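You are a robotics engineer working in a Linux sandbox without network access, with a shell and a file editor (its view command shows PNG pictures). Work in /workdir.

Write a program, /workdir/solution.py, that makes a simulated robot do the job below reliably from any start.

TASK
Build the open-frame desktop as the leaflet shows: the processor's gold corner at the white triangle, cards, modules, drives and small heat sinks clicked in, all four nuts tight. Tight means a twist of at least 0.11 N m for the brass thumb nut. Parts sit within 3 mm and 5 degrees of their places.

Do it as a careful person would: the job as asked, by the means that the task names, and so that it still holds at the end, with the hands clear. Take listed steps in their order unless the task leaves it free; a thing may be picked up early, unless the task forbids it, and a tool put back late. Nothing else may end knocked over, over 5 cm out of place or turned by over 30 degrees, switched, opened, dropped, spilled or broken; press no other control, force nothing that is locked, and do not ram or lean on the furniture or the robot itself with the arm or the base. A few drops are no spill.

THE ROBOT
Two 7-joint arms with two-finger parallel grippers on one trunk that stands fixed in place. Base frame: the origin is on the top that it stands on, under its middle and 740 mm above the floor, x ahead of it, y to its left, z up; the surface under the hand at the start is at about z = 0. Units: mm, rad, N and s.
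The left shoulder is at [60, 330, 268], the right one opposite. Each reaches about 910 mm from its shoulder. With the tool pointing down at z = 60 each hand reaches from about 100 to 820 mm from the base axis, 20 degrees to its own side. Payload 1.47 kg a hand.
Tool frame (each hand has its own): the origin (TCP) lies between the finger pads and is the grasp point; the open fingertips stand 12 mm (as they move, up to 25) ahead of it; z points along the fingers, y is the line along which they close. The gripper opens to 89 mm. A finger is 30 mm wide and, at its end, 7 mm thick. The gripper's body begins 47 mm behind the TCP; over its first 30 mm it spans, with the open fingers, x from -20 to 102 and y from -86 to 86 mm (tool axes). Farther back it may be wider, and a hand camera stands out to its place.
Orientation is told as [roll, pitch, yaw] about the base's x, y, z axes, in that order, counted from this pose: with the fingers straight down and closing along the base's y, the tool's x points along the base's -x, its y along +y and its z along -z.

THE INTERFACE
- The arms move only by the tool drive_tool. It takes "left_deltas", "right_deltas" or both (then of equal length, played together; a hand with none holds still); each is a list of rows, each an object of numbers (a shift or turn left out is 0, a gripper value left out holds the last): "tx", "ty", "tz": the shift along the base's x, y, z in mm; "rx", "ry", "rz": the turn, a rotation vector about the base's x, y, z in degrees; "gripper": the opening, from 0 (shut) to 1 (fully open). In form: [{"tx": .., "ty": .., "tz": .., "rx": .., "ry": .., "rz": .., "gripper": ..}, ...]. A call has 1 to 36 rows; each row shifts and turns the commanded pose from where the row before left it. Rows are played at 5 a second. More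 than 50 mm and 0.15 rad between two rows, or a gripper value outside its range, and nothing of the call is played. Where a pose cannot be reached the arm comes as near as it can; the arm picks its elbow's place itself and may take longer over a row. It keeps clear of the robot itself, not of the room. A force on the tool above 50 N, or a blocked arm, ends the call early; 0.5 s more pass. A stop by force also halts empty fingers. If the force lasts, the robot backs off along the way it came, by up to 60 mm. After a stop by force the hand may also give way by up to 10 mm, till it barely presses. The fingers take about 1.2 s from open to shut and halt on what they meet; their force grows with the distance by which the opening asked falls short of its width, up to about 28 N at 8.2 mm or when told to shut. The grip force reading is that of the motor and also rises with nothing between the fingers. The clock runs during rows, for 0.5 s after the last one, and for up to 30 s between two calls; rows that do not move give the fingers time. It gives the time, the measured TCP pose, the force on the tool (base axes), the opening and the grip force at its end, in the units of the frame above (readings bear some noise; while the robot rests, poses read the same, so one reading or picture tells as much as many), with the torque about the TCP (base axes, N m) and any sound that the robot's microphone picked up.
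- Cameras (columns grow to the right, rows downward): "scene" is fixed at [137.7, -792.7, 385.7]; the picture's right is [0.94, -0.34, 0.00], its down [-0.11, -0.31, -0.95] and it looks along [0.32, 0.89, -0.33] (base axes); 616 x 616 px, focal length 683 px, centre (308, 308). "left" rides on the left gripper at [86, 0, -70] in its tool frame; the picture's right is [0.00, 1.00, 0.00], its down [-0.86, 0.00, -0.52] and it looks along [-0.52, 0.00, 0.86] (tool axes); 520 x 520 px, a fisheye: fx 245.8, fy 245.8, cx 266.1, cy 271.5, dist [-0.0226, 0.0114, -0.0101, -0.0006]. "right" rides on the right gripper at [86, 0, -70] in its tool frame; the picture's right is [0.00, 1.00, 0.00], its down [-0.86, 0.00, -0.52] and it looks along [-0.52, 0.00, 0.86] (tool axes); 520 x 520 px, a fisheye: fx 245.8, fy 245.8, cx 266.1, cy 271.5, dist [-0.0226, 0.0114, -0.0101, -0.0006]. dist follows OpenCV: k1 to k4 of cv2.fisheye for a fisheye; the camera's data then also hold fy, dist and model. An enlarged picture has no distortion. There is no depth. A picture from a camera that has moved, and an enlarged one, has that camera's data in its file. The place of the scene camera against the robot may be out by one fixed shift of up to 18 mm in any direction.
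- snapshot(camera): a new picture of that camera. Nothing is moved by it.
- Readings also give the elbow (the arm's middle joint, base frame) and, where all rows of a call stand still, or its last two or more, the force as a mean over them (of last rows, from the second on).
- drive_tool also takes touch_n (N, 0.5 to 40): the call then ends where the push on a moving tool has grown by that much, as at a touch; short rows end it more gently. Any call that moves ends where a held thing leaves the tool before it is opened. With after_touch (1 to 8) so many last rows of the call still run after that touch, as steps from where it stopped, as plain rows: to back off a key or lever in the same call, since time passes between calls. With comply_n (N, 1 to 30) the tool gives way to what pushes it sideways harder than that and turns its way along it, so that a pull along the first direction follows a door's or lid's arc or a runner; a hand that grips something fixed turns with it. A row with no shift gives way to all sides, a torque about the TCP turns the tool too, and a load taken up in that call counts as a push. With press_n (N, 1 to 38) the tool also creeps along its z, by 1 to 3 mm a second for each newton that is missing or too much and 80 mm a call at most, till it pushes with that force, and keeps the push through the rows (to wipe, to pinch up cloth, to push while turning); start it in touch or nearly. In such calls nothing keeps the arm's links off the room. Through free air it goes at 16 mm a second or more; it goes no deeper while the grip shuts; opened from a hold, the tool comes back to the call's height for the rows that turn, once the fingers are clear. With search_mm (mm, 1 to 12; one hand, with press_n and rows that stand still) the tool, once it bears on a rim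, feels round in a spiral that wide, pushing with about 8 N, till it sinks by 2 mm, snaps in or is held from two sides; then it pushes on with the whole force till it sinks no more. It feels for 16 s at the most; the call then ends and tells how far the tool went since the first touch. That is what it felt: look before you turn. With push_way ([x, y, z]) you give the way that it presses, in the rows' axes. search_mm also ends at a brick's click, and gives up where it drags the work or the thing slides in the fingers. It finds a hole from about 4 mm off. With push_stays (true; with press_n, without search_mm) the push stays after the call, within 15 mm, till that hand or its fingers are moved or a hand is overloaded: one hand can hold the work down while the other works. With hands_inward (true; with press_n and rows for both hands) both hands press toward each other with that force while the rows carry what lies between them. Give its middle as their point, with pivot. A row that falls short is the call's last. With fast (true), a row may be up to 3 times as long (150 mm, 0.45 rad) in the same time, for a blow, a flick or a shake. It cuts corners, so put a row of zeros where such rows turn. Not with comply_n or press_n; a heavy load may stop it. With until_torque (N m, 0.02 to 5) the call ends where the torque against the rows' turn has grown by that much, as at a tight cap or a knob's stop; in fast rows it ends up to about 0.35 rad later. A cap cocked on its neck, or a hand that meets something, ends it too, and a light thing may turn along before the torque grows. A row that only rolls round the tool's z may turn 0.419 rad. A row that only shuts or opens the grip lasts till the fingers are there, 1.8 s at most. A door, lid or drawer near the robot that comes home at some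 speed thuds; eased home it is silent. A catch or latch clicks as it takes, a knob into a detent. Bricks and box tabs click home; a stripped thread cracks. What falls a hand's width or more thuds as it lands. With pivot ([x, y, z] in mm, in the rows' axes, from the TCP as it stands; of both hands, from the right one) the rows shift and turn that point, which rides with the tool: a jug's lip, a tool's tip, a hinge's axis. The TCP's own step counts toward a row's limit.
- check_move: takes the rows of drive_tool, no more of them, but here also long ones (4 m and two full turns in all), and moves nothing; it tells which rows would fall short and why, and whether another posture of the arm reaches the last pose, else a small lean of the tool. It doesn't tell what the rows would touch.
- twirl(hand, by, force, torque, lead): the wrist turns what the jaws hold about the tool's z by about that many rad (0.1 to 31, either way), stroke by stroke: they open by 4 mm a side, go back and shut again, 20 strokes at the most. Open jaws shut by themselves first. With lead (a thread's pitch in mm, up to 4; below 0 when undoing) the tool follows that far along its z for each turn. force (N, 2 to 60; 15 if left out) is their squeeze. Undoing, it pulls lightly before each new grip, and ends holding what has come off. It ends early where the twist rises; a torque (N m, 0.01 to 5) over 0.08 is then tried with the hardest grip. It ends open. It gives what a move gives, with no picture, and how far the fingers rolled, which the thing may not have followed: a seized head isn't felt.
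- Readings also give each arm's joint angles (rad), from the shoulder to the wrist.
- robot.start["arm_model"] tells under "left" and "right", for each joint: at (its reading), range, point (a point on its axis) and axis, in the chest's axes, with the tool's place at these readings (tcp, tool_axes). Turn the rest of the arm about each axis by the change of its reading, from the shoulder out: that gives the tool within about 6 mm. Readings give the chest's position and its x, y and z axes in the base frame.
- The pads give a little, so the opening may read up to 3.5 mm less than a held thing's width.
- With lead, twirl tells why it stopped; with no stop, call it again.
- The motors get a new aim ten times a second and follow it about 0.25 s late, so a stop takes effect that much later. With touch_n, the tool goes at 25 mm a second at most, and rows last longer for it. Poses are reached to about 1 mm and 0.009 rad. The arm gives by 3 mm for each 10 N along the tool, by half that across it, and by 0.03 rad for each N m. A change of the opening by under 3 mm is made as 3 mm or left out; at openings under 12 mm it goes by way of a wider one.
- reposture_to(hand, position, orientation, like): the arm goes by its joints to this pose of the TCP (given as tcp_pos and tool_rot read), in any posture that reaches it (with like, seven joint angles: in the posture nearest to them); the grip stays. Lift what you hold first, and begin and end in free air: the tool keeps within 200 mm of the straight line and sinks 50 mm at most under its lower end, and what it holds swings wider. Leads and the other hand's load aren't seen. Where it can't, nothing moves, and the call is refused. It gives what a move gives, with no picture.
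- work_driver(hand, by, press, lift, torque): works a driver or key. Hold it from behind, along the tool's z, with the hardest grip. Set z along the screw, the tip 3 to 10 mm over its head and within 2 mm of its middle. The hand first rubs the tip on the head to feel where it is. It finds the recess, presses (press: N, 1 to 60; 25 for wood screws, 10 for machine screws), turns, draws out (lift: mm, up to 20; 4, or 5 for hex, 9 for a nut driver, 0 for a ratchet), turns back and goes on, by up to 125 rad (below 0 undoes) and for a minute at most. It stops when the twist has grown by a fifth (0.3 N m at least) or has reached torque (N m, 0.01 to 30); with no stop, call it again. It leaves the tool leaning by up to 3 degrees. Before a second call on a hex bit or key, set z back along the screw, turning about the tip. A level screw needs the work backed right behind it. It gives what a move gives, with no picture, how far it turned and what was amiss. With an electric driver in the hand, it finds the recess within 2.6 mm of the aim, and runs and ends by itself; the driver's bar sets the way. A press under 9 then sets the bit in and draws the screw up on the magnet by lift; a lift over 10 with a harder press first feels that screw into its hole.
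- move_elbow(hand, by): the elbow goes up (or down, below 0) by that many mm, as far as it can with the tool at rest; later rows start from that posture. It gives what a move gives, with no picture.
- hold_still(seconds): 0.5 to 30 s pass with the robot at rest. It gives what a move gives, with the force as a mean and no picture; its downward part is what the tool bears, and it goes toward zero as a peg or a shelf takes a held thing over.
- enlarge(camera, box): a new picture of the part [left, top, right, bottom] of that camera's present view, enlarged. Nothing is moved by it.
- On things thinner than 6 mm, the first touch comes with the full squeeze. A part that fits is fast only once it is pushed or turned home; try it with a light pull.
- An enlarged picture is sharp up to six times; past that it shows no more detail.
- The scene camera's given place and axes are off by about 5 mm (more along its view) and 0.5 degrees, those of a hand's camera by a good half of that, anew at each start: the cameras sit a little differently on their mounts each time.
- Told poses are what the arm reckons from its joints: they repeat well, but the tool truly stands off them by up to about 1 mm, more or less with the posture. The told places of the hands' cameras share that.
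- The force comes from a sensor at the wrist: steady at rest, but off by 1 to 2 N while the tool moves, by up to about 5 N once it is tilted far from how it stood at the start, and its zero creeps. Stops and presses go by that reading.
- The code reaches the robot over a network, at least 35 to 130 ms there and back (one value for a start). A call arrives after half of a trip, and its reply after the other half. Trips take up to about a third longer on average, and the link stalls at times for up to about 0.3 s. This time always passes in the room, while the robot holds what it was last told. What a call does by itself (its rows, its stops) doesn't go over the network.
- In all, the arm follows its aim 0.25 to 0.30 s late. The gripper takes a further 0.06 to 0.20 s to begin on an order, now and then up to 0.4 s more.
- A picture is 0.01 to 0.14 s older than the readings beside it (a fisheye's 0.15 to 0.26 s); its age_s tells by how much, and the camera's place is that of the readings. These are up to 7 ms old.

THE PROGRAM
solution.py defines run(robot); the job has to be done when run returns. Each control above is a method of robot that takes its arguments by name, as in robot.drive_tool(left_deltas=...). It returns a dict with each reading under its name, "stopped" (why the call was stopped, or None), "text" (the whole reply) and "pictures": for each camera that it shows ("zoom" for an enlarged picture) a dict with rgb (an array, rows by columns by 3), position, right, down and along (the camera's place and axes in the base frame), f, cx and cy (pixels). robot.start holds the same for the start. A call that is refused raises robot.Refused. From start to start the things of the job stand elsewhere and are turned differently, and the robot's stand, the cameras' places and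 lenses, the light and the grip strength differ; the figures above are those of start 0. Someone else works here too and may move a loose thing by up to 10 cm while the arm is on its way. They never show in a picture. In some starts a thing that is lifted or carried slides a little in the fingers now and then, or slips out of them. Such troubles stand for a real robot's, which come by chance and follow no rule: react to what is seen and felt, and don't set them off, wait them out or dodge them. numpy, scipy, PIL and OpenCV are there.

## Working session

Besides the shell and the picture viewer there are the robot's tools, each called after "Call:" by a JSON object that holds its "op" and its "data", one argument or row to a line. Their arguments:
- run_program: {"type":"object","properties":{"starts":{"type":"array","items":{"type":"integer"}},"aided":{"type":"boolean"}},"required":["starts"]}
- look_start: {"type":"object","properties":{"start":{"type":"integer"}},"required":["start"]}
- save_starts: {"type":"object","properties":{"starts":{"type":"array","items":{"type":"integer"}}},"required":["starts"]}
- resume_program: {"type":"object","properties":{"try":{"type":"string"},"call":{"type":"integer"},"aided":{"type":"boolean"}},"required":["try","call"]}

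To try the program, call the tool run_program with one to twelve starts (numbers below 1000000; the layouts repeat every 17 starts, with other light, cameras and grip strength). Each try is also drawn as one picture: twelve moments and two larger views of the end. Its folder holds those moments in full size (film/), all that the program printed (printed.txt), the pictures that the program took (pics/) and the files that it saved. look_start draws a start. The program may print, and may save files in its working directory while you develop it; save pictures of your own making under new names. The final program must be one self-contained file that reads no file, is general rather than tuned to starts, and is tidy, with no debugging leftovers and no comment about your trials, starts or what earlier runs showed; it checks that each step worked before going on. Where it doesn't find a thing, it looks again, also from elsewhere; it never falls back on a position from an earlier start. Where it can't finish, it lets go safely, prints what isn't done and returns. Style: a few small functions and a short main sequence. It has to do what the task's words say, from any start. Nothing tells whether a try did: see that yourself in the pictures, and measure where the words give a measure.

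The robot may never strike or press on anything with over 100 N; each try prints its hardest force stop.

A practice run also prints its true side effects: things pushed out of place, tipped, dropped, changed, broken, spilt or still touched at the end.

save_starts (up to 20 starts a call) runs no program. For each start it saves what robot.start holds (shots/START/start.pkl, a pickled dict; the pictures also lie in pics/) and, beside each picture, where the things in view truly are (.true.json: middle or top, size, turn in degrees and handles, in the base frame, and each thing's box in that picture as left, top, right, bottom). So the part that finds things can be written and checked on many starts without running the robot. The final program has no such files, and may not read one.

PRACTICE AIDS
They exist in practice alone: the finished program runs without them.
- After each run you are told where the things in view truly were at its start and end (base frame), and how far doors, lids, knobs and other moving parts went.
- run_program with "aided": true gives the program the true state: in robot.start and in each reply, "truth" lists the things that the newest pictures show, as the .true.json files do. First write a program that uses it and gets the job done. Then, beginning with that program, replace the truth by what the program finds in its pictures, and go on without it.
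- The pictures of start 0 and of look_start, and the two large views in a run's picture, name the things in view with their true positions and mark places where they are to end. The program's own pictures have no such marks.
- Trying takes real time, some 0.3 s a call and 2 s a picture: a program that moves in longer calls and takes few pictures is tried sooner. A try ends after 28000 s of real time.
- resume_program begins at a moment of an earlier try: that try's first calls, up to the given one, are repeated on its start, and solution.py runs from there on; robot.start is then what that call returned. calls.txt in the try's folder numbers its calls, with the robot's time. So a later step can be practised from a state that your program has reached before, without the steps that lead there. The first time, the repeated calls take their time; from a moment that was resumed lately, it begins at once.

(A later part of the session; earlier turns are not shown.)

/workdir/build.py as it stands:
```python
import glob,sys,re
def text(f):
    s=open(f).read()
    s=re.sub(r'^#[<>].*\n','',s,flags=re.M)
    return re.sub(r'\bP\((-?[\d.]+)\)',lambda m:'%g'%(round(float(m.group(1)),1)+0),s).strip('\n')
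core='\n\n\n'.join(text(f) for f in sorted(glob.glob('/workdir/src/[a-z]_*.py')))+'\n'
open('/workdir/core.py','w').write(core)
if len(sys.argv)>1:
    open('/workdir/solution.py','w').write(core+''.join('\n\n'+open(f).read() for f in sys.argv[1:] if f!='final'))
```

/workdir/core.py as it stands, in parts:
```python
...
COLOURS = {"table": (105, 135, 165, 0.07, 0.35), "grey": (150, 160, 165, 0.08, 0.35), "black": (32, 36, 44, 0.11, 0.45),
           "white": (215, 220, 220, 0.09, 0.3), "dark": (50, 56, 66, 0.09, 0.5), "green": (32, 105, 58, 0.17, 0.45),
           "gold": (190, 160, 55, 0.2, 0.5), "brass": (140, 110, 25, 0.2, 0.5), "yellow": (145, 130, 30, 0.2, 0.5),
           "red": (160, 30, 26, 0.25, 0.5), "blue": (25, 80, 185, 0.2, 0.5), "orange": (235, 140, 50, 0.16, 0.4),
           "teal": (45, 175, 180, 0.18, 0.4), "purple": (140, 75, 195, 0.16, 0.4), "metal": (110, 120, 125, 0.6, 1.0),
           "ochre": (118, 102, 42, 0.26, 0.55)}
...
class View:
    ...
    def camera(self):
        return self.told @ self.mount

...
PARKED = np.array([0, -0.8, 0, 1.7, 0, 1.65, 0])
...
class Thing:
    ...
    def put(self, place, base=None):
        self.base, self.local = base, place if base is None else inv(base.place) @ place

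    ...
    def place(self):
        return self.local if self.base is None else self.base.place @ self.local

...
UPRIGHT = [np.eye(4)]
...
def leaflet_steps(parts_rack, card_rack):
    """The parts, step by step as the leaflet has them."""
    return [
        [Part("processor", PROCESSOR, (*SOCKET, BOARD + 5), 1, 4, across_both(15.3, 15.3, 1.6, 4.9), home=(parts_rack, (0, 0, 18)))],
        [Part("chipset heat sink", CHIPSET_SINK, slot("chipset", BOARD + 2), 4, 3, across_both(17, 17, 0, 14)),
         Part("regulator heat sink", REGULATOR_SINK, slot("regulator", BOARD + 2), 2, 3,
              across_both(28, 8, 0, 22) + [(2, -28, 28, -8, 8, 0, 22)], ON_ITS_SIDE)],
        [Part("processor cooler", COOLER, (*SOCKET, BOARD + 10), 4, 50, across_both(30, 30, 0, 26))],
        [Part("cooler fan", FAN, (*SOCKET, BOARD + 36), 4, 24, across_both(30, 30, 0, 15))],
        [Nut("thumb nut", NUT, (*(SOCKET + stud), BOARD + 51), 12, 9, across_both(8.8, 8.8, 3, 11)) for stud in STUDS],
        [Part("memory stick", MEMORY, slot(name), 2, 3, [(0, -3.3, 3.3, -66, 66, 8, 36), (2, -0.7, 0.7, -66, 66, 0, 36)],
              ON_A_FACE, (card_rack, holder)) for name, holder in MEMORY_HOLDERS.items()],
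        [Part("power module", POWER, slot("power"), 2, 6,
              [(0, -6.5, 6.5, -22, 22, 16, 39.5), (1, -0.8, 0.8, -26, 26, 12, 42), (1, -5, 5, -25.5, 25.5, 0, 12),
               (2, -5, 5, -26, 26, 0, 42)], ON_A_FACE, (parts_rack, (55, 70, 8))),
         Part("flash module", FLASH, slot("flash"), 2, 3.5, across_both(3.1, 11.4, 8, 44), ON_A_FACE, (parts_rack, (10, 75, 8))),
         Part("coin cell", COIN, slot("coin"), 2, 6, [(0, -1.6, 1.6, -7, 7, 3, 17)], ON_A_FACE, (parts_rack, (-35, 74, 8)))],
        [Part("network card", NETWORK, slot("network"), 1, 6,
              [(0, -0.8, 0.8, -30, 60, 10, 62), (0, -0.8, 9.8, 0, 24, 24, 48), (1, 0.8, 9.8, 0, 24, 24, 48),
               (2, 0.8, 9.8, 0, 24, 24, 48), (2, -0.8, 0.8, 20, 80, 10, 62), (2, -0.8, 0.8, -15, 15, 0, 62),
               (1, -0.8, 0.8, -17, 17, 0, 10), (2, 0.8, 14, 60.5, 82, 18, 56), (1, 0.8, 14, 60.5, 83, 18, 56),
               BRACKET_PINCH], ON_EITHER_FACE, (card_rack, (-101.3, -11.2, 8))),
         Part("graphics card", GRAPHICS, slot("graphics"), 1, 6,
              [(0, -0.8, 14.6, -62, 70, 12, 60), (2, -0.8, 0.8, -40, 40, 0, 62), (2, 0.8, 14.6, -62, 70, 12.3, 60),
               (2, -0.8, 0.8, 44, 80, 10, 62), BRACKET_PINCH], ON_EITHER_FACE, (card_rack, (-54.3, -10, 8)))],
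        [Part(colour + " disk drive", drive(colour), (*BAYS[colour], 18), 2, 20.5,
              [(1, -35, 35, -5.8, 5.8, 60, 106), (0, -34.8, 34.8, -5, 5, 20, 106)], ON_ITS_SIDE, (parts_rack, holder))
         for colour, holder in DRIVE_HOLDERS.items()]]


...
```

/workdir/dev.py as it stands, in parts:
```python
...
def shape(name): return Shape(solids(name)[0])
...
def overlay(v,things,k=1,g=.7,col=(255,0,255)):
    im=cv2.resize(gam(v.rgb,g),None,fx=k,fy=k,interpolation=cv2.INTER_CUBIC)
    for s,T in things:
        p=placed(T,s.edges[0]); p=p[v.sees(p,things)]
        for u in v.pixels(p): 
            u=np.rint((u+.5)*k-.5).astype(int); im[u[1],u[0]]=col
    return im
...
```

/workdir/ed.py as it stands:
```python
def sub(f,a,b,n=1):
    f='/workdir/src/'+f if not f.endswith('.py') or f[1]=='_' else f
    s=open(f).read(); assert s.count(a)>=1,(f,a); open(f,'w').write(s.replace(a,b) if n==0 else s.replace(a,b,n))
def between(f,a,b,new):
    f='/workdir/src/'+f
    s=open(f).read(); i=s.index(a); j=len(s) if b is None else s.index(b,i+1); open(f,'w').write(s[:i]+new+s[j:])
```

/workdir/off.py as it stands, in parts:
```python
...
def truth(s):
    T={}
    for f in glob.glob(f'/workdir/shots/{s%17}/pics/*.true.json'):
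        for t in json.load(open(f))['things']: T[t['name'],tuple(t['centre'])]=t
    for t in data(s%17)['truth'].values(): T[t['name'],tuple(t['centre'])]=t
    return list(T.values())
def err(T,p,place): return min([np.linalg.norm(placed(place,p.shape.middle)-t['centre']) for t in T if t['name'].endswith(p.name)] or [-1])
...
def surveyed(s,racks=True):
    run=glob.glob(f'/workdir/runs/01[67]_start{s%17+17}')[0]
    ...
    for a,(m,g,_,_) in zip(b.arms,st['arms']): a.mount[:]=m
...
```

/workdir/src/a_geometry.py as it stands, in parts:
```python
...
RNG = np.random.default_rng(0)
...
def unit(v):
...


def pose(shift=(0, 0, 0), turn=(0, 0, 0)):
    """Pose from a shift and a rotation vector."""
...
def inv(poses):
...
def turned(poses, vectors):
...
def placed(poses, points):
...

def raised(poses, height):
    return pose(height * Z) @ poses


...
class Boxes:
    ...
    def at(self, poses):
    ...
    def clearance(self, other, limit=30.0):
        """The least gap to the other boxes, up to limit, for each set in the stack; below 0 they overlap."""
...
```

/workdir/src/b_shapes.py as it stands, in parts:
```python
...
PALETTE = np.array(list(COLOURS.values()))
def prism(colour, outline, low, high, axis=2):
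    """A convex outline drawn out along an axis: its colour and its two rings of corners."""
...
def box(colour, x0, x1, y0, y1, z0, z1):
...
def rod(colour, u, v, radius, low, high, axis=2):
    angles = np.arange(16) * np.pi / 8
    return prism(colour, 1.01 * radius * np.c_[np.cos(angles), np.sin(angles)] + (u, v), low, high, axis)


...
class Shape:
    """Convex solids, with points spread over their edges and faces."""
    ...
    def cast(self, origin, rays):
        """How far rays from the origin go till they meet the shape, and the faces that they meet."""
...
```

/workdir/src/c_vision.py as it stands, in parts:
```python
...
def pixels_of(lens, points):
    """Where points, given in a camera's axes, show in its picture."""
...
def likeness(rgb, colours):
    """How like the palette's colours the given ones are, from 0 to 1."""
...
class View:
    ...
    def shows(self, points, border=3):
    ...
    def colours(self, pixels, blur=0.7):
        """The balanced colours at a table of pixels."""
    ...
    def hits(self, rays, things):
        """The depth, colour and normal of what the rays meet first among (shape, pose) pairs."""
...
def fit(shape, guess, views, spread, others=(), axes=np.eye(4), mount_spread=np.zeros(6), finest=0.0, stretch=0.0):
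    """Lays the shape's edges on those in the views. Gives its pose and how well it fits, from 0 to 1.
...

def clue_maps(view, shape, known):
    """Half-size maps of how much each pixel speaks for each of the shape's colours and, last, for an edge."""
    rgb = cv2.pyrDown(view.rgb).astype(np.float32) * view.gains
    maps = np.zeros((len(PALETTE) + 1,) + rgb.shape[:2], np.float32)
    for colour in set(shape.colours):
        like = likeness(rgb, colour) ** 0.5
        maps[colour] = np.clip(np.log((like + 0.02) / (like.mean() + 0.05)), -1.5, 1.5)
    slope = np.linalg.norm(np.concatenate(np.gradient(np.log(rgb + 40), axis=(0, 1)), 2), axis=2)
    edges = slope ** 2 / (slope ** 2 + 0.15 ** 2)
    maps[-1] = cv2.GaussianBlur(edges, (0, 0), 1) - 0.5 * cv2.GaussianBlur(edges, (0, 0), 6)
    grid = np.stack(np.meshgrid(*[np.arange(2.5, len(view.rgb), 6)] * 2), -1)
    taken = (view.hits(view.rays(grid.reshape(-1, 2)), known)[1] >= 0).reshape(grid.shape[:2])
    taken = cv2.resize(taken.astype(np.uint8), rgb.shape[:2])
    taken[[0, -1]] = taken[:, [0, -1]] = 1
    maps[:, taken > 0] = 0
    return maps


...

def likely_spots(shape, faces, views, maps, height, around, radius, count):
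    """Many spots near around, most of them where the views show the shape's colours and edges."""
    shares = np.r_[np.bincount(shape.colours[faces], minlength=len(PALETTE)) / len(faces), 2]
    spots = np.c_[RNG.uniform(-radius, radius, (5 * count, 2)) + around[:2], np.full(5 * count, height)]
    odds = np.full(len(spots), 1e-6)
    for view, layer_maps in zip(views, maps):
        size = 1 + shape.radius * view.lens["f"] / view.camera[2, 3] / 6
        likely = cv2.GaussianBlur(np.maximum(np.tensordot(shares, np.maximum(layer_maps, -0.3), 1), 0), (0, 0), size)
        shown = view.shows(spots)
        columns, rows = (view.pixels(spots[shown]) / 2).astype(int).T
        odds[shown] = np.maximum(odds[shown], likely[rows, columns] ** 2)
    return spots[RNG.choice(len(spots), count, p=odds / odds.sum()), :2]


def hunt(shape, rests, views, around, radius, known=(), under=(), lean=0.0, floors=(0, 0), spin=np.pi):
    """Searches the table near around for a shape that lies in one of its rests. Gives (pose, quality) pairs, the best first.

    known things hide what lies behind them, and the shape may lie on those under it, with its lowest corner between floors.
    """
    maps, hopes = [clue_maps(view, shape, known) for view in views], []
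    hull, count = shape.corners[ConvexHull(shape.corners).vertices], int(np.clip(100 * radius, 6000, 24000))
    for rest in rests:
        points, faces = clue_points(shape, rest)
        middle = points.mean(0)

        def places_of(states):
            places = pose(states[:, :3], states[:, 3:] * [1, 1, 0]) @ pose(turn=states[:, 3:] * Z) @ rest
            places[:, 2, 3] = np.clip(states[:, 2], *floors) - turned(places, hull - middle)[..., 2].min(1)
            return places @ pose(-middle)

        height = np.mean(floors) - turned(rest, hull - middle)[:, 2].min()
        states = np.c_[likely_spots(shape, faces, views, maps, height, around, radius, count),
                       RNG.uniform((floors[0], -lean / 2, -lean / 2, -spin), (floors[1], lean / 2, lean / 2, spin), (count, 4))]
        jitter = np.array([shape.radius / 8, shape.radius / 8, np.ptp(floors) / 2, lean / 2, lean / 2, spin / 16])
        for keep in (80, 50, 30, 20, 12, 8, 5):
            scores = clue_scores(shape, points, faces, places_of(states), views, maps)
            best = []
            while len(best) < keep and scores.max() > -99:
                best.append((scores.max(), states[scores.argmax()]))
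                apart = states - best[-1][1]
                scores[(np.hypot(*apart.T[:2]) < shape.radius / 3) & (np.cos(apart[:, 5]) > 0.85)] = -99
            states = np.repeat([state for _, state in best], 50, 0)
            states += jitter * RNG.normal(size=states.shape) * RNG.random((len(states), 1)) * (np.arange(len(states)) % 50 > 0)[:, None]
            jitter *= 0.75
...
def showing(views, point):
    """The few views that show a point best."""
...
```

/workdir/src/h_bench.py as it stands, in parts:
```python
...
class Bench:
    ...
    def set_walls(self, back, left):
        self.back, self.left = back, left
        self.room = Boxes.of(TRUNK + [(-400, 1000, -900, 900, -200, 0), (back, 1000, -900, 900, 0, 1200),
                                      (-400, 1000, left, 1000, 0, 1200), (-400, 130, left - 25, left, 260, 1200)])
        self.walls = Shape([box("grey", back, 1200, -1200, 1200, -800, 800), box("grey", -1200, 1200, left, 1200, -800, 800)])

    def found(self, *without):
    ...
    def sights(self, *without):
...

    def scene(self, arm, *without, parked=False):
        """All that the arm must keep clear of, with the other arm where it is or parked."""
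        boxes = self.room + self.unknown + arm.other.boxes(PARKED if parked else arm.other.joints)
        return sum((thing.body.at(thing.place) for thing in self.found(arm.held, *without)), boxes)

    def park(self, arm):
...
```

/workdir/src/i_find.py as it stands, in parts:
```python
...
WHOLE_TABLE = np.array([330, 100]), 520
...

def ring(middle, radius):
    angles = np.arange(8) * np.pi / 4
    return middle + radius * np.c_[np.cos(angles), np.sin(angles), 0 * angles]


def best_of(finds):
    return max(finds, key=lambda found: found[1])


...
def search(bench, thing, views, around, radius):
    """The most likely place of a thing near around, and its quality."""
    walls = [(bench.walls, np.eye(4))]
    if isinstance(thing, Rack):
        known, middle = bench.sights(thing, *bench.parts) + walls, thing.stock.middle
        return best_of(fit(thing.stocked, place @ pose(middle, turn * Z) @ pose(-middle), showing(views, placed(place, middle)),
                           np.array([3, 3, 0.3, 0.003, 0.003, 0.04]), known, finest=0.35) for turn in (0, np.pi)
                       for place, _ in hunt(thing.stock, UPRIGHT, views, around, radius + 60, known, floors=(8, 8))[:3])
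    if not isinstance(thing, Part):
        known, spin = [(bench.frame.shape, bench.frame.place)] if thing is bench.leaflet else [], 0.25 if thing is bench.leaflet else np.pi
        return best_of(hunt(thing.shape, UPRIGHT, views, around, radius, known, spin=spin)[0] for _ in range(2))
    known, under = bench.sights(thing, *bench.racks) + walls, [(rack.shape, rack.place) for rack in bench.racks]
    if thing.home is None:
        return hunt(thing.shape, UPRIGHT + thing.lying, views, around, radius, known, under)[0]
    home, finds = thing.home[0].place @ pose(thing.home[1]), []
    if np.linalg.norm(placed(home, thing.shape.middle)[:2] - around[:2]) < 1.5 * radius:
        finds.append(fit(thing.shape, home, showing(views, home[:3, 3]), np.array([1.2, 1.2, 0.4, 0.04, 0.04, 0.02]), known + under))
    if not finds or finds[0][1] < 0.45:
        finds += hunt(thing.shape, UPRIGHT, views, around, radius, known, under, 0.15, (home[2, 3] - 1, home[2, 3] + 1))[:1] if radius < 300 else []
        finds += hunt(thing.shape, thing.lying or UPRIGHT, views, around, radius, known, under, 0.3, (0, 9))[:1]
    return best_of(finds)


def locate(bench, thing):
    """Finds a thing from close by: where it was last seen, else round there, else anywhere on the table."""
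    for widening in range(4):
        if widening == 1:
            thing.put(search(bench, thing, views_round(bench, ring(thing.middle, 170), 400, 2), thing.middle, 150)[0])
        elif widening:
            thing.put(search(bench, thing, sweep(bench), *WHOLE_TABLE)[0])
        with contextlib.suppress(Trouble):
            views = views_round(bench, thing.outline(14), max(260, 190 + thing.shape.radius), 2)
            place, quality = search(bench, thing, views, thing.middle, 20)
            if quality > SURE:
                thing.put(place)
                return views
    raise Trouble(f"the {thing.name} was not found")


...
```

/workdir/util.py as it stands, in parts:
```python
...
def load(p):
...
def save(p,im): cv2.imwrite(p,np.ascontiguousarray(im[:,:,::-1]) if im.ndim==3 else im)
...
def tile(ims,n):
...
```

View /workdir/v/a.png

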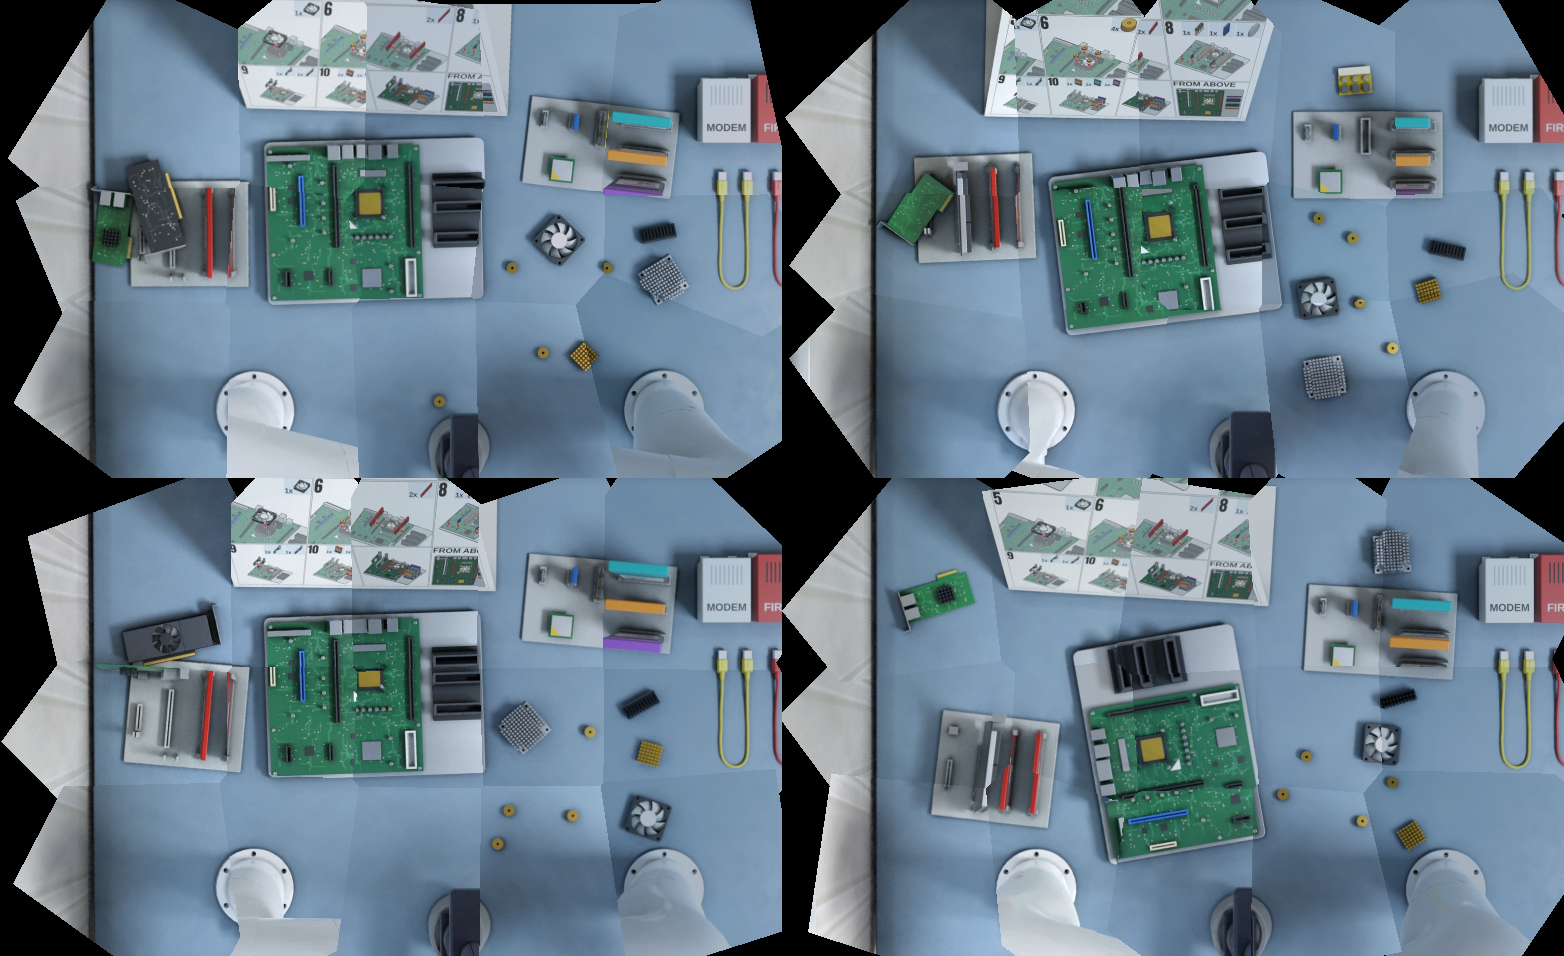

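```bash
cd /workdir && export OMP_NUM_THREADS=1 OPENBLAS_NUM_THREADS=1 && python3 - <<'E'
from ed import *
between('c_vision.py','def clue_maps(','def likely_spots(','''def clue_maps(view, shape, known, under):
    """Half-size maps of how much each pixel speaks for the ground, for each of the shape's colours and, last, for an edge."""
    rgb = cv2.pyrDown(view.rgb).astype(np.float32) * view.gains
    grid = np.stack(np.meshgrid(*[np.arange(2.5, len(view.rgb), 6)] * 2), -1)
    rays = view.rays(grid.reshape(-1, 2))
    (depth, taken, _), (ground_depth, ground, _) = view.hits(rays, known), view.hits(rays, under)
    taken, ground = (cv2.resize(layer.reshape(grid.shape[:2]).astype(np.uint8), rgb.shape[:2], interpolation=cv2.INTER_NEAREST)
                     for layer in ((taken >= 0) & (depth <= ground_depth), ground.clip(0)))
    bare = np.maximum.reduce([likeness(rgb * light, colour) ** 0.5 for light in (1, 1.5) for colour in (0, ground)])
    maps = np.zeros((len(PALETTE) + 1,) + rgb.shape[:2], np.float32)
    for colour in set(shape.colours):
        like = np.maximum(likeness(rgb, colour), likeness(rgb * 1.4, colour)) ** 0.5
        maps[colour] = np.clip(np.log((like + 0.02) / (like.mean() + 0.05)), -1.5, 1.5) + 0.5 - bare
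    maps[0] = bare - 0.8
    slope = np.linalg.norm(np.concatenate(np.gradient(np.log(rgb + 40), axis=(0, 1)), 2), axis=2)
    edges = slope ** 2 / (slope ** 2 + 0.15 ** 2)
    maps[-1] = cv2.GaussianBlur(edges, (0, 0), 1) - 0.5 * cv2.GaussianBlur(edges, (0, 0), 6)
    taken[[0, -1]] = taken[:, [0, -1]] = 1
    maps[:, taken > 0] = 0
    return maps


def clue_points(shape, rest):
    """Points on the faces that show in a rest, on the ground round it and on the edges; their normals, and their maps."""
    def open_above(points):
        above = placed(inv(rest), 1e4 * Z)
        return shape.cast(above, unit(points - above))[0] > np.linalg.norm(points - above, axis=1) - 1

    (points, faces), edges = shape.skin, RNG.permutation(shape.edges[0])[:400]
    odds = open_above(points + 2 * shape.normals[faces]) * (0.25 + turned(rest, shape.normals[faces])[:, 2].clip(0))
    odds /= np.sqrt(np.bincount(shape.colours[faces], odds) + 1)[shape.colours[faces]]
    shown, edges = RNG.choice(len(faces), 110, p=odds / odds.sum()), edges[open_above(edges)][:60]
    corners, outward = placed(rest, shape.corners), ring(0, 1, 32)
    sides = ConvexHull(corners[:, :2] - corners[:, :2].mean(0)).equations
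    rates = outward[:, :2] @ sides[:, :2].T / (6 - sides[:, 2])
    halo = np.r_[corners[:, :2].mean(0), corners[:, 2].min()] + outward / rates.max(1)[:, None]
    facing = unit(np.c_[sides[rates.argmax(1), :2], np.full(32, 0.2)])
    return (np.vstack([points[shown], placed(inv(rest), halo), edges]).astype(np.float32),
            np.vstack([shape.normals[faces[shown]], turned(inv(rest), facing)]),
            np.r_[shape.colours[faces[shown]], np.zeros(32, int), np.full(len(edges), -1)])


def clue_scores(shape, points, normals, layers, places, views, maps):
    """A quick, rough measure of how well the shape fits the views at each of many places."""
    scores, counts = np.zeros(len(places)), np.zeros(len(places))
    for view, layer_maps in zip(views, maps):
        shown = view.shows(placed(places, shape.middle), 20)
        in_camera = (inv(view.camera) @ places[shown]).astype(np.float32)
        pixels = np.clip(pixels_of(view.lens, placed(in_camera, points)) / 2 + 0.5, 0, layer_maps.shape[1] - 1).astype(int)
        clues = layer_maps[layers, pixels[..., 1], pixels[..., 0]]
        sight = np.einsum("nji,nj->ni", in_camera[:, :3, :3], unit(in_camera[:, :3, 3]))
        facing = np.maximum(0, -sight @ normals.T)
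        for group, weight in ((np.flatnonzero(layers > 0), 1), (np.flatnonzero(layers == 0), 2)):
            scores[shown] += weight * (clues[:, group] * facing[:, group]).sum(1) / (facing[:, group].sum(1) + len(group) / 40)
        scores[shown] += 3 * clues[:, layers < 0].mean(1)
        counts += shown
    return scores / (counts + 0.1)


''')
sub('c_vision.py','def likely_spots(shape, faces, views,','def likely_spots(shape, layers, views,')
sub('c_vision.py','np.bincount(shape.colours[faces], minlength=len(PALETTE)) / len(faces), 2]','np.bincount(layers[layers > 0], minlength=len(PALETTE)) / (layers > 0).sum(), 2]')
sub('c_vision.py','clue_maps(view, shape, known) for','clue_maps(view, shape, known, under) for')
sub('c_vision.py','''        points, faces = clue_points(shape, rest)
        middle = points.mean(0)''','''        points, normals, layers = clue_points(shape, rest)
        middle = points[layers != 0].mean(0)''')
sub('c_vision.py','likely_spots(shape, faces, views, maps, height','likely_spots(shape, layers, views, maps, height')
sub('c_vision.py','clue_scores(shape, points, faces, places_of','clue_scores(shape, points, normals, layers, places_of')
between('i_find.py','def ring(','def best_of','')
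sub('a_geometry.py','''def raised(''','''def ring(middle, radius, count=8):
    angles = np.arange(count) * 2 * np.pi / count
    return middle + radius * np.c_[np.cos(angles), np.sin(angles), 0 * angles]


def raised(''')
sub('b_shapes.py','''    angles = np.arange(16) * np.pi / 8
    return prism(colour, 1.01 * radius * np.c_[np.cos(angles), np.sin(angles)] + (u, v), low, high, axis)''','''    return prism(colour, ring((u, v, 0), 1.01 * radius, 16)[:, :2], low, high, axis)''')
sub('h_bench.py','''        self.walls = Shape([box("grey", back, 1200, -1200, 1200, -800, 800), box("grey", -1200, 1200, left, 1200, -800, 800)])''',
'''        self.walls = Shape([box("grey", back, 1200, -1200, 1200, -800, 800), box("grey", -1200, 1200, left, 1200, -800, 800),
                            box("grey", -1200, -40, -1200, 1200, -800, 1), rod("grey", 0, 0, 52, 0, 150)]
                           + [rod("white", *arm.foot[:2], 66, 0, 150) for arm in self.arms])''')
between('i_find.py','    known, under = bench.sights(thing, *bench.racks)','def locate(','''    return search_part(bench, thing, views, around, radius)


def search_part(bench, part, views, around, radius):
    """Tries the places where a part should be, and then the ways in which it may stand or lie near around."""
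    known = bench.sights(part, *bench.racks) + [(bench.walls, np.eye(4))]
    under, solid = [(rack.shape, rack.place) for rack in bench.racks], bench.bodies(part, *bench.parts)

    def judged(finds):
        return [(place, quality * np.clip(1.6 + part.body.at(place).clearance(solid) / 5, 0.2, 1)) for place, quality in finds]

    if part.home is None:
        return best_of(judged(hunt(part.shape, UPRIGHT + part.lying, views, around, radius, known, under)))
    home, finds = part.home[0].place @ pose(part.home[1]), []
    if np.linalg.norm(placed(home, part.shape.middle)[:2] - around[:2]) < 1.5 * radius:
        finds.append(fit(part.shape, home, showing(views, home[:3, 3]), np.array([1.2, 1.2, 0.4, 0.04, 0.04, 0.02]), known + under))
    if not finds or finds[0][1] < 0.45:
        finds += judged(hunt(part.shape, UPRIGHT, views, around, radius, known, under, 0.15, (0, 9)))
        finds += judged(hunt(part.shape, part.lying or UPRIGHT, views, around, radius, known, under, 0.3, (0, 9)))
    return best_of(finds)


''')
sub('h_bench.py','''    def scene(self, arm, *without, parked=False):
        """All that the arm must keep clear of, with the other arm where it is or parked."""
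        boxes = self.room + self.unknown + arm.other.boxes(PARKED if parked else arm.other.joints)
        return sum((thing.body.at(thing.place) for thing in self.found(arm.held, *without)), boxes)
''','''    def bodies(self, *without):
        return sum((thing.body.at(thing.place) for thing in self.found(*without)), self.room)

    def scene(self, arm, *without, parked=False):
        """All that the arm must keep clear of, with the other arm where it is or parked."""
        return self.bodies(arm.held, *without) + self.unknown + arm.other.boxes(PARKED if parked else arm.other.joints)
''')
E
python3 build.py; cat > t1.py <<'E'
import sys,time
from off import *
for s in map(int,sys.argv[1:]):
    b,V=surveyed(s); T=truth(s); out=[]; t0=time.time()
    for part in sorted(b.parts, key=lambda part: (part.home is None, -part.shape.radius)):
        p,q=search(b,part,V,*WHOLE_TABLE); part.put(p); e=err(T,part,p)
        out.append('%s %d%s'%(part.name.replace('processor c','c').replace('cooler f','f')[:3],q*100,'' if 0<=e<3.5 else '?' if e<0 else '!%d'%e))
    print(s,*out,'%.0fs'%(time.time()-t0),flush=True)
    pickle.dump([p.local for p in b.parts],open(f'data/found{s}.pkl','wb'))
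E
(python3 t1.py 0 1 2 3 4 5 > o1.txt 2>&1 & python3 t1.py 6 7 8 9 15 12 > o2.txt 2>&1; wait); cat o1.txt o2.txt
```

```text
0 gra 71!5 net 23!4 mem 36 mem 38 ora 39 tea 51 pur 45 pow 30!537 pro 41 fla 37 coi 45!449 coo 58 fan 56 reg 65 chi 52 thu 81? thu 78? thu 76? thu 21? 81s
1 gra 72!5 net 18!532 mem 29 mem 42 ora 31 tea 42 pur 38 pow 23!308 pro 41 fla 31 coi 34!245 coo 61 fan 9!352 reg 46 chi 47 thu 65? thu 77? thu 8? thu 8? 86s
2 gra 59!5 net 37!3 mem 33!344 mem 31 ora 25 tea 53 pur 37 pow 33 pro 40 fla 56 coi 52!224 coo 59 fan 64 reg 62 chi 51 thu 73? thu 76? thu 70? thu 17? 82s
3 gra 70!5 net 11!439 mem 30 mem 32 ora 27 tea 38 pur 39 pow 28 pro 40 fla 34 coi 42!439 coo 49!6 fan 56 reg 62 chi 44 thu 72? thu 76? thu 79? thu 13? 90s
4 gra 17!557 net 11!951 mem 31 mem 36 ora 29 tea 48 pur 36 pow 26 pro 39 fla 42 coi 30 coo 9!552 fan 56 reg 49 chi 43 thu 75!93 thu 71!70 thu 67 thu 9!337 88s
5 gra 70!4 net 31!4 mem 39 mem 35 ora 29 tea 46 pur 33 pow 15!445 pro 44 fla 38 coi 31 coo 68 fan 58 reg 55 chi 52 thu 78? thu 76? thu 74? thu 74? 74s
6 gra 41!5 net 12!898 mem 29 mem 34 ora 41 tea 46 pur 45 pow 31 pro 43 fla 45 coi 55!275 coo 14!268 fan 58 reg 59!77 chi 44 thu 72? thu 74? thu 20? thu 19? 85s
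7 gra 62!4 net 7!865 mem 32 mem 36 ora 30 tea 39 pur 38 pow 45 pro 42 fla 33 coi 40 coo 65 fan 2!632 reg 7!236 chi 50 thu 81? thu 75? thu 74? thu 74? 94s
8 gra 70!4 net 23!4 mem 39 mem 45 ora 28 tea 43 pur 31 pow 21 pro 41 fla 32 coi 25 coo 41!8 fan 59 reg 52!4 chi 50 thu 81!138 thu 73 thu 74!80 thu 15!448 71s
9 gra 69!5 net 29!4 mem 41 mem 35 ora 38 tea 44 pur 38 pow 16!465 pro 41 fla 42 coi 43!269 coo 18!123 fan 38!125 reg 64 chi 50 thu 76? thu 77? thu 75? thu 16? 88s
15 gra 24!124 net 18!406 mem 37 mem 38 ora 34 tea 44 pur 35 pow 27!250 pro 41 fla 30 coi 34 coo 54 fan 19!18 reg 49 chi 48 thu 69? thu 74? thu 17? thu 16? 91s
12 gra 62!4 net 44!5 mem 25 mem 29 ora 37 tea 45 pur 45 pow 25 pro 39 fla 41 coi 36 coo 16!304 fan 7!234 reg 42 chi 38 thu 67? thu 75? thu 77? thu 73? 70s
```

```bash
cd /workdir && export OMP_NUM_THREADS=1 OPENBLAS_NUM_THREADS=1 && cat > t2.py <<'E'
import sys,time
from off import *
s=int(sys.argv[1]); b,V=surveyed(s); T=truth(s)
ls=C.likely_spots; cs=C.clue_scores; ft=C.fit
for name in sys.argv[2:]:
    part=[p for p in b.parts if name in p.name][0]; tc=np.array([t['centre'] for t in T if t['name'].endswith(part.name)][0]); print(name,tc)
    def ls2(*a):
        o=ls(*a); print(' spots near',(np.linalg.norm(o-tc[:2],axis=1)<part.shape.radius/3).sum(),'of',len(o)); return o
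    def cs2(shape,points,normals,layers,places,views,maps):
        o=cs(shape,points,normals,layers,places,views,maps); m=placed(places,shape.middle); n=np.linalg.norm(m[:,:2]-tc[:2],axis=1)<part.shape.radius/3
        if len(o)>5000 or len(o)==400: print('  n',len(o),'near best %.2f'%(o[n].max() if n.any() else -9),'far best %.2f'%(o[~n].max() if (~n).any() else -9),m[~n][o[~n].argmax()].round() if (~n).any() else '')
        return o
    def ft2(shape,guess,*a,**k):
        o=ft(shape,guess,*a,**k); print('   fit',placed(o[0],shape.middle).round(),'q%.2f'%o[1]); return o
    C.likely_spots,C.clue_scores,C.fit=ls2,cs2,ft2
    search(b,part,V,*WHOLE_TABLE)
E
python3 t2.py 12 fan "r cooler" > o1.txt & python3 t2.py 7 network > o2.txt; wait; cat o1.txt o2.txt
```

```text
fan [ 292. -227.    8.]
 spots near 494 of 24000
  n 24000 near best 1.24 far best 1.00 [ 292. -212.    8.]
  n 400 near best 1.27 far best 1.06 [ 293. -211.    8.]
   fit [ 292. -226.    7.] q0.64
   fit [ 292. -226.    7.] q0.63
   fit [ 292. -226.    7.] q0.63
   fit [ 292. -226.    7.] q0.64
   fit [ 295. -213.    7.] q0.20
r cooler [ 598. -244.   13.]
 spots near 32 of 24000
  n 24000 near best 0.04 far best 0.89 [ 294. -212.   13.]
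  n 400 near best -9.00 far best 0.96 [ 432. -158.   13.]
   fit [ 431. -158.   13.] q0.10
   fit [ 294. -217.   13.] q0.16
   fit [ 295. -216.   13.] q0.16
   fit [ 431. -155.   13.] q0.10
   fit [ 284. -223.   13.] q0.14
network [267. 553.  12.]
   fit [315. 504.  43.] q0.06
 spots near 9 of 24000
  n 24000 near best 0.35 far best 0.66 [ 241. -313.   41.]
  n 400 near best -9.00 far best 0.90 [ 539. -430.   36.]
   fit [ 540. -432.   34.] q0.12
   fit [ 242. -312.   40.] q0.07
   fit [ 322. -403.   42.] q0.07
   fit [299. 508.  45.] q0.08
   fit [276. 496.  39.] q0.07
 spots near 49 of 24000
  n 24000 near best 0.36 far best 0.46 [  91. -297.   18.]
  n 400 near best 0.68 far best 0.60 [  93. -306.   20.]
 spots near 43 of 24000
  n 24000 near best 0.41 far best 0.45 [401. 470.  16.]
  n 400 near best 0.59 far best 0.56 [400. 474.  18.]
   fit [273. 559.  16.] q0.06
   fit [  93. -305.   19.] q0.02
   fit [258. 560.  27.] q0.06
   fit [241. 549.  28.] q0.04
   fit [401. 467.  14.] q0.05
   fit [296. 547.  21.] q0.04
```

```bash
cd /workdir && export OMP_NUM_THREADS=1 OPENBLAS_NUM_THREADS=1 && python3 - <<'E'
from ed import *
sub('c_vision.py','''    bare = np.maximum.reduce([likeness(rgb * light, colour) ** 0.5 for light in (1, 1.5) for colour in (0, ground)])
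''','''    slope = np.linalg.norm(np.concatenate(np.gradient(np.log(rgb + 40), axis=(0, 1)), 2), axis=2)
    bare = np.maximum.reduce([likeness(rgb * light, colour) ** 0.5 for light in (1, 1.5) for colour in (0, ground)])
    bare /= 1 + (cv2.blur(slope, (3, 3)) / 0.12) ** 4
''')
sub('c_vision.py','''    maps[0] = bare - 0.8
    slope = np.linalg.norm(np.concatenate(np.gradient(np.log(rgb + 40), axis=(0, 1)), 2), axis=2)
''','''    maps[0] = bare - 0.8
''')
E
python3 build.py; cat > t3.py <<'E'
import sys
from off import *
for s in map(int,sys.argv[1:]):
    b,V=surveyed(s); T=truth(s); out=[]; used=[]
    for part in sorted(b.parts, key=lambda part: (part.home is None, -part.shape.radius)):
        cs=[np.array(t['centre']) for t in T if t['name'].endswith(part.name)]
        if part.home: h=placed(part.home[0].place@pose(part.home[1]),part.shape.middle); cs.sort(key=lambda c:np.linalg.norm(c-h)); cs=cs or [h]
        if 'nut' in part.name: p,q=best_of(search(b,part,V,*WHOLE_TABLE) for _ in range(2))
        else:
            fs=[]
            for k in range(5):
                p,q=search(b,part,showing(V,cs[0]),cs[0],10); fs.append((p,q*(np.linalg.norm(placed(p,part.shape.middle)-cs[0])<7)))
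                if fs[-1][1]>.24: break
            p,q=best_of(fs)
        part.put(p); out.append('%s %d%s'%(part.name.replace('processor c','c').replace('cooler f','f')[:3],q*100,'' if len(fs)==1 or 'nut' in part.name else '(%d)'%len(fs)))
    print(s,*out,flush=True); pickle.dump([p.local for p in b.parts],open(f'data/gold{s}.pkl','wb'))
E
(python3 t3.py 0 1 2 3 4 5 6 7 8 > o1.txt 2>&1 & python3 t3.py 9 10 11 12 13 14 15 16 > o2.txt 2>&1; wait); cat o1.txt o2.txt
```

```text
0 gra 71 net 7(5) mem 33 mem 36 ora 34 tea 52 pur 41 pow 44 pro 41 fla 34 coi 31 coo 60 fan 55 reg 65 chi 50 thu 80 thu 77 thu 76 thu 20
1 gra 73 net 0(5) mem 26 mem 42 ora 30 tea 42 pur 38 pow 19(5) pro 39 fla 31 coi 33 coo 57 fan 20(5) reg 47 chi 48 thu 66 thu 16 thu 17 thu 10
2 gra 59(2) net 33 mem 25 mem 30 ora 25 tea 53 pur 38 pow 31 pro 39 fla 54 coi 37 coo 59 fan 64 reg 63 chi 49 thu 75 thu 73 thu 76 thu 16
3 gra 66 net 31(2) mem 30 mem 29 ora 29 tea 38 pur 39 pow 26 pro 42 fla 33 coi 29 coo 63 fan 56 reg 38 chi 31 thu 73 thu 76 thu 78 thu 5
4 gra 55 net 0(5) mem 28 mem 38 ora 30 tea 49 pur 36 pow 23(5) pro 37 fla 43 coi 29 coo 52 fan 56 reg 49 chi 51 thu 75 thu 70 thu 17 thu 16
5 gra 71 net 34 mem 39 mem 34 ora 24 tea 48 pur 31 pow 20(5) pro 44 fla 39 coi 31 coo 59 fan 59 reg 56 chi 54 thu 76 thu 76 thu 74 thu 73
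6 gra 41 net 0(5) mem 27 mem 33 ora 41 tea 42 pur 46 pow 30 pro 44 fla 45 coi 35 coo 61 fan 59 reg 0(5) chi 47 thu 73 thu 76 thu 19 thu 15
7 gra 60 net 4(5) mem 29 mem 36 ora 30 tea 40 pur 36 pow 47 pro 44 fla 32 coi 40 coo 53 fan 0(5) reg 59 chi 49 thu 82 thu 76 thu 74 thu 14
8 gra 69 net 26 mem 39 mem 45 ora 30 tea 45 pur 31 pow 21(5) pro 40 fla 30 coi 25 coo 51 fan 60 reg 58 chi 52 thu 80 thu 73 thu 15 thu 15
9 gra 71 net 28(4) mem 37 mem 40 ora 40 tea 45 pur 37 pow 37 pro 38 fla 42 coi 31 coo 45 fan 63 reg 63 chi 47 thu 75 thu 74 thu 77 thu 17
10 gra 68 net 27 mem 31 mem 37 ora 33 tea 45 pur 35 pow 26 pro 35 fla 28 coi 40 coo 60 fan 63 reg 43 chi 48 thu 77 thu 74 thu 70 thu 71
11 gra 70 net 32(2) mem 33 mem 35 ora 37 tea 44 pur 39 pow 24 pro 41 fla 34 coi 33 coo 47 fan 50 reg 33(3) chi 0(5) thu 70 thu 72 thu 18 thu 15
12 gra 60 net 44(2) mem 27 mem 31 ora 37 tea 45 pur 45 pow 27 pro 41 fla 41 coi 36 coo 65 fan 62 reg 42 chi 47(2) thu 77 thu 69 thu 75 thu 15
13 gra 71 net 30(4) mem 36 mem 35 ora 49 tea 43 pur 39 pow 28 pro 46 fla 37 coi 33 coo 63(2) fan 61 reg 43 chi 47 thu 77 thu 77 thu 19 thu 18
14 gra 60 net 28 mem 30 mem 25 ora 33 tea 42 pur 29 pow 36 pro 33 fla 33 coi 16(5) coo 49 fan 48 reg 52 chi 45 thu 76 thu 67 thu 69 thu 64
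15 gra 65 net 7(5) mem 36 mem 39 ora 37 tea 42 pur 35 pow 21(5) pro 40 fla 31 coi 35 coo 55 fan 54 reg 0(5) chi 52 thu 70 thu 74 thu 16 thu 12
16 gra 58 net 0(5) mem 29 mem 27 ora 30 tea 49 pur 37 pow 20(5) pro 38 fla 33 coi 29 coo 53 fan 54(2) reg 55 chi 49 thu 70 thu 70 thu 75 thu 68
```

```bash
cd /workdir && export OMP_NUM_THREADS=1 OPENBLAS_NUM_THREADS=1 && cat > t4.py <<'E'
import sys
from off import *
ims=[]
for a in sys.argv[1:]:
    s,name=a.split(':'); s=int(s); b,V=surveyed(s); T=truth(s); G=pickle.load(open(f'data/gold{s}.pkl','rb'))
    for p,l in zip(b.parts,G): p.local=l
    part=[p for p in b.parts if name in p.name][0]; tc=np.array([t['centre'] for t in T if t['name'].endswith(part.name)][0])
    for v in (showing(V,tc)+[None,None])[:2]:
        if v is None: ims.append(np.zeros((195,195,3),np.uint8)); continue
        u=v.pixels(tc); h=int(max(40,1.3*part.shape.radius*v.lens['f']/np.linalg.norm(tc-v.camera[:3,3])))
        im=cv2.getRectSubPix(overlay(v,[(part.shape,part.place)]) if 'o' in os.environ.get('O','') else gam(v.rgb,.8),(2*h,2*h),tuple(u.tolist())); im=cv2.resize(im,(195,195),interpolation=cv2.INTER_AREA if h>97 else cv2.INTER_CUBIC); cv2.putText(im,a+' %d'%V.index(v),(2,12),0,.4,(255,255,0)); ims.append(im)
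save('v/a.png',tile(ims,8))
E
python3 t4.py 7:fan 1:fan 6:reg 15:reg 11:chip 14:coin 0:net 1:net 4:net 6:net 16:net 7:net
```

```text
(no output)
```

View /workdir/v/a.png

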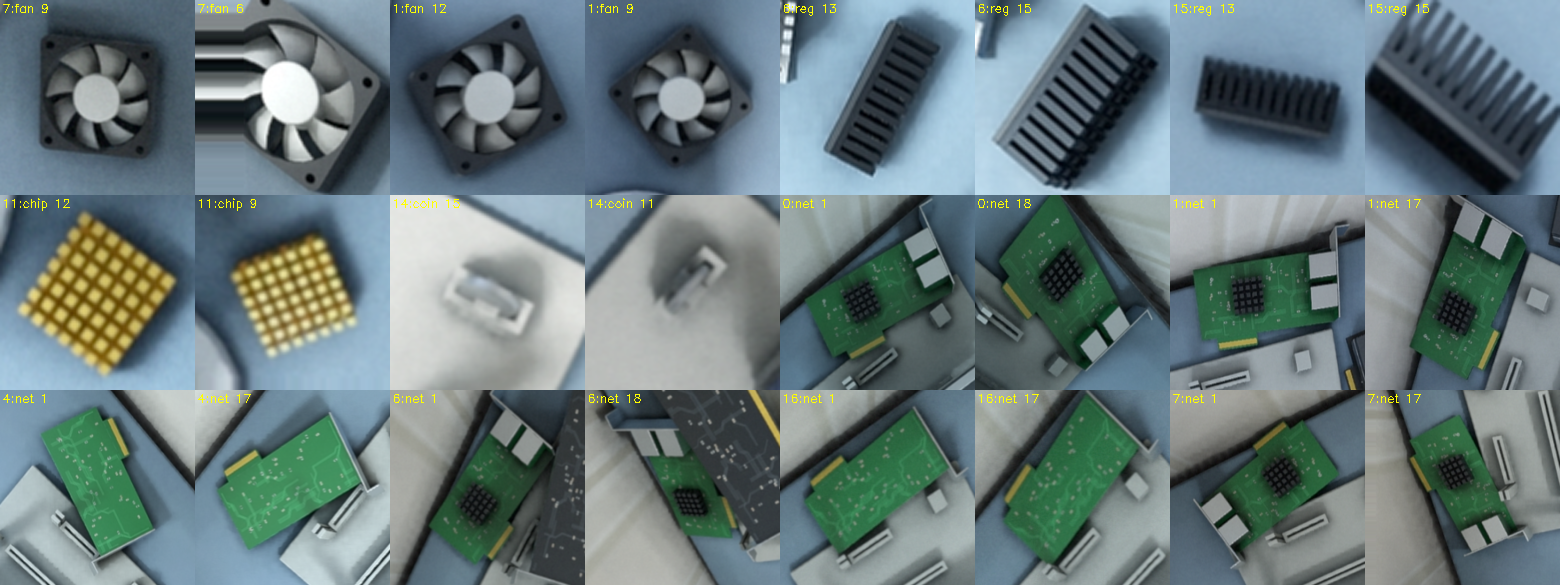

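```bash
cd /workdir && export OMP_NUM_THREADS=1 OPENBLAS_NUM_THREADS=1 && cat > t5.py <<'E'
import sys
from off import *
ims=[]
for a in sys.argv[1:]:
    s,name=a.split(':'); s=int(s); b,V=surveyed(s); T=truth(s)
    part=[p for p in b.parts if name in p.name][0]; tc=np.array([t['centre'] for t in T if t['name'].endswith(part.name)][0])
    known = b.sights(part, *b.racks) + [(b.walls, np.eye(4))]; under=[(rack.shape, rack.place) for rack in b.racks]
    v=showing(V,tc)[0]; m=clue_maps(v,part.shape,known,under); cs=[0]+sorted(set(part.shape.colours))[:3]+[-1]
    ims+=[cv2.resize((v.rgb*v.gains).clip(0,255).astype(np.uint8),(260,260))]+[(128+m[c]*(60 if c>=0 else 200)).clip(0,255).astype(np.uint8) for c in cs]
    fs=hunt(part.shape,part.lying or UPRIGHT,showing(V,tc),tc,10,known,under,*((.3,(0,9)) if part.home else ())); print(a,tc,[list(COLOURS)[c] for c in cs[:-1]],[(placed(p,part.shape.middle).round().tolist(),round(q,2)) for p,q in fs])
save('v/a.png',tile(ims,6))
E
python3 t5.py 7:fan 16:net
```

```text
7:fan [  48. -107.    8.] ['table', 'black', 'white', 'dark'] [([62.0, -113.0, 8.0], np.float64(0.18)), ([60.0, -95.0, 7.0], np.float64(0.17)), ([60.0, -96.0, 7.0], np.float64(0.17)), ([56.0, -98.0, 8.0], np.float64(0.16)), ([68.0, -97.0, 8.0], np.float64(0.12))]
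16:net [362. 547.   8.] ['table', 'grey', 'black', 'green'] [([356.0, 548.0, 6.0], np.float64(0.24)), ([350.0, 554.0, 8.0], np.float64(0.07)), ([358.0, 554.0, 16.0], np.float64(0.06)), ([383.0, 550.0, 21.0], np.float64(0.06)), ([351.0, 538.0, 27.0], np.float64(0.05)), ([356.0, 541.0, 14.0], np.float64(0.05))]
```

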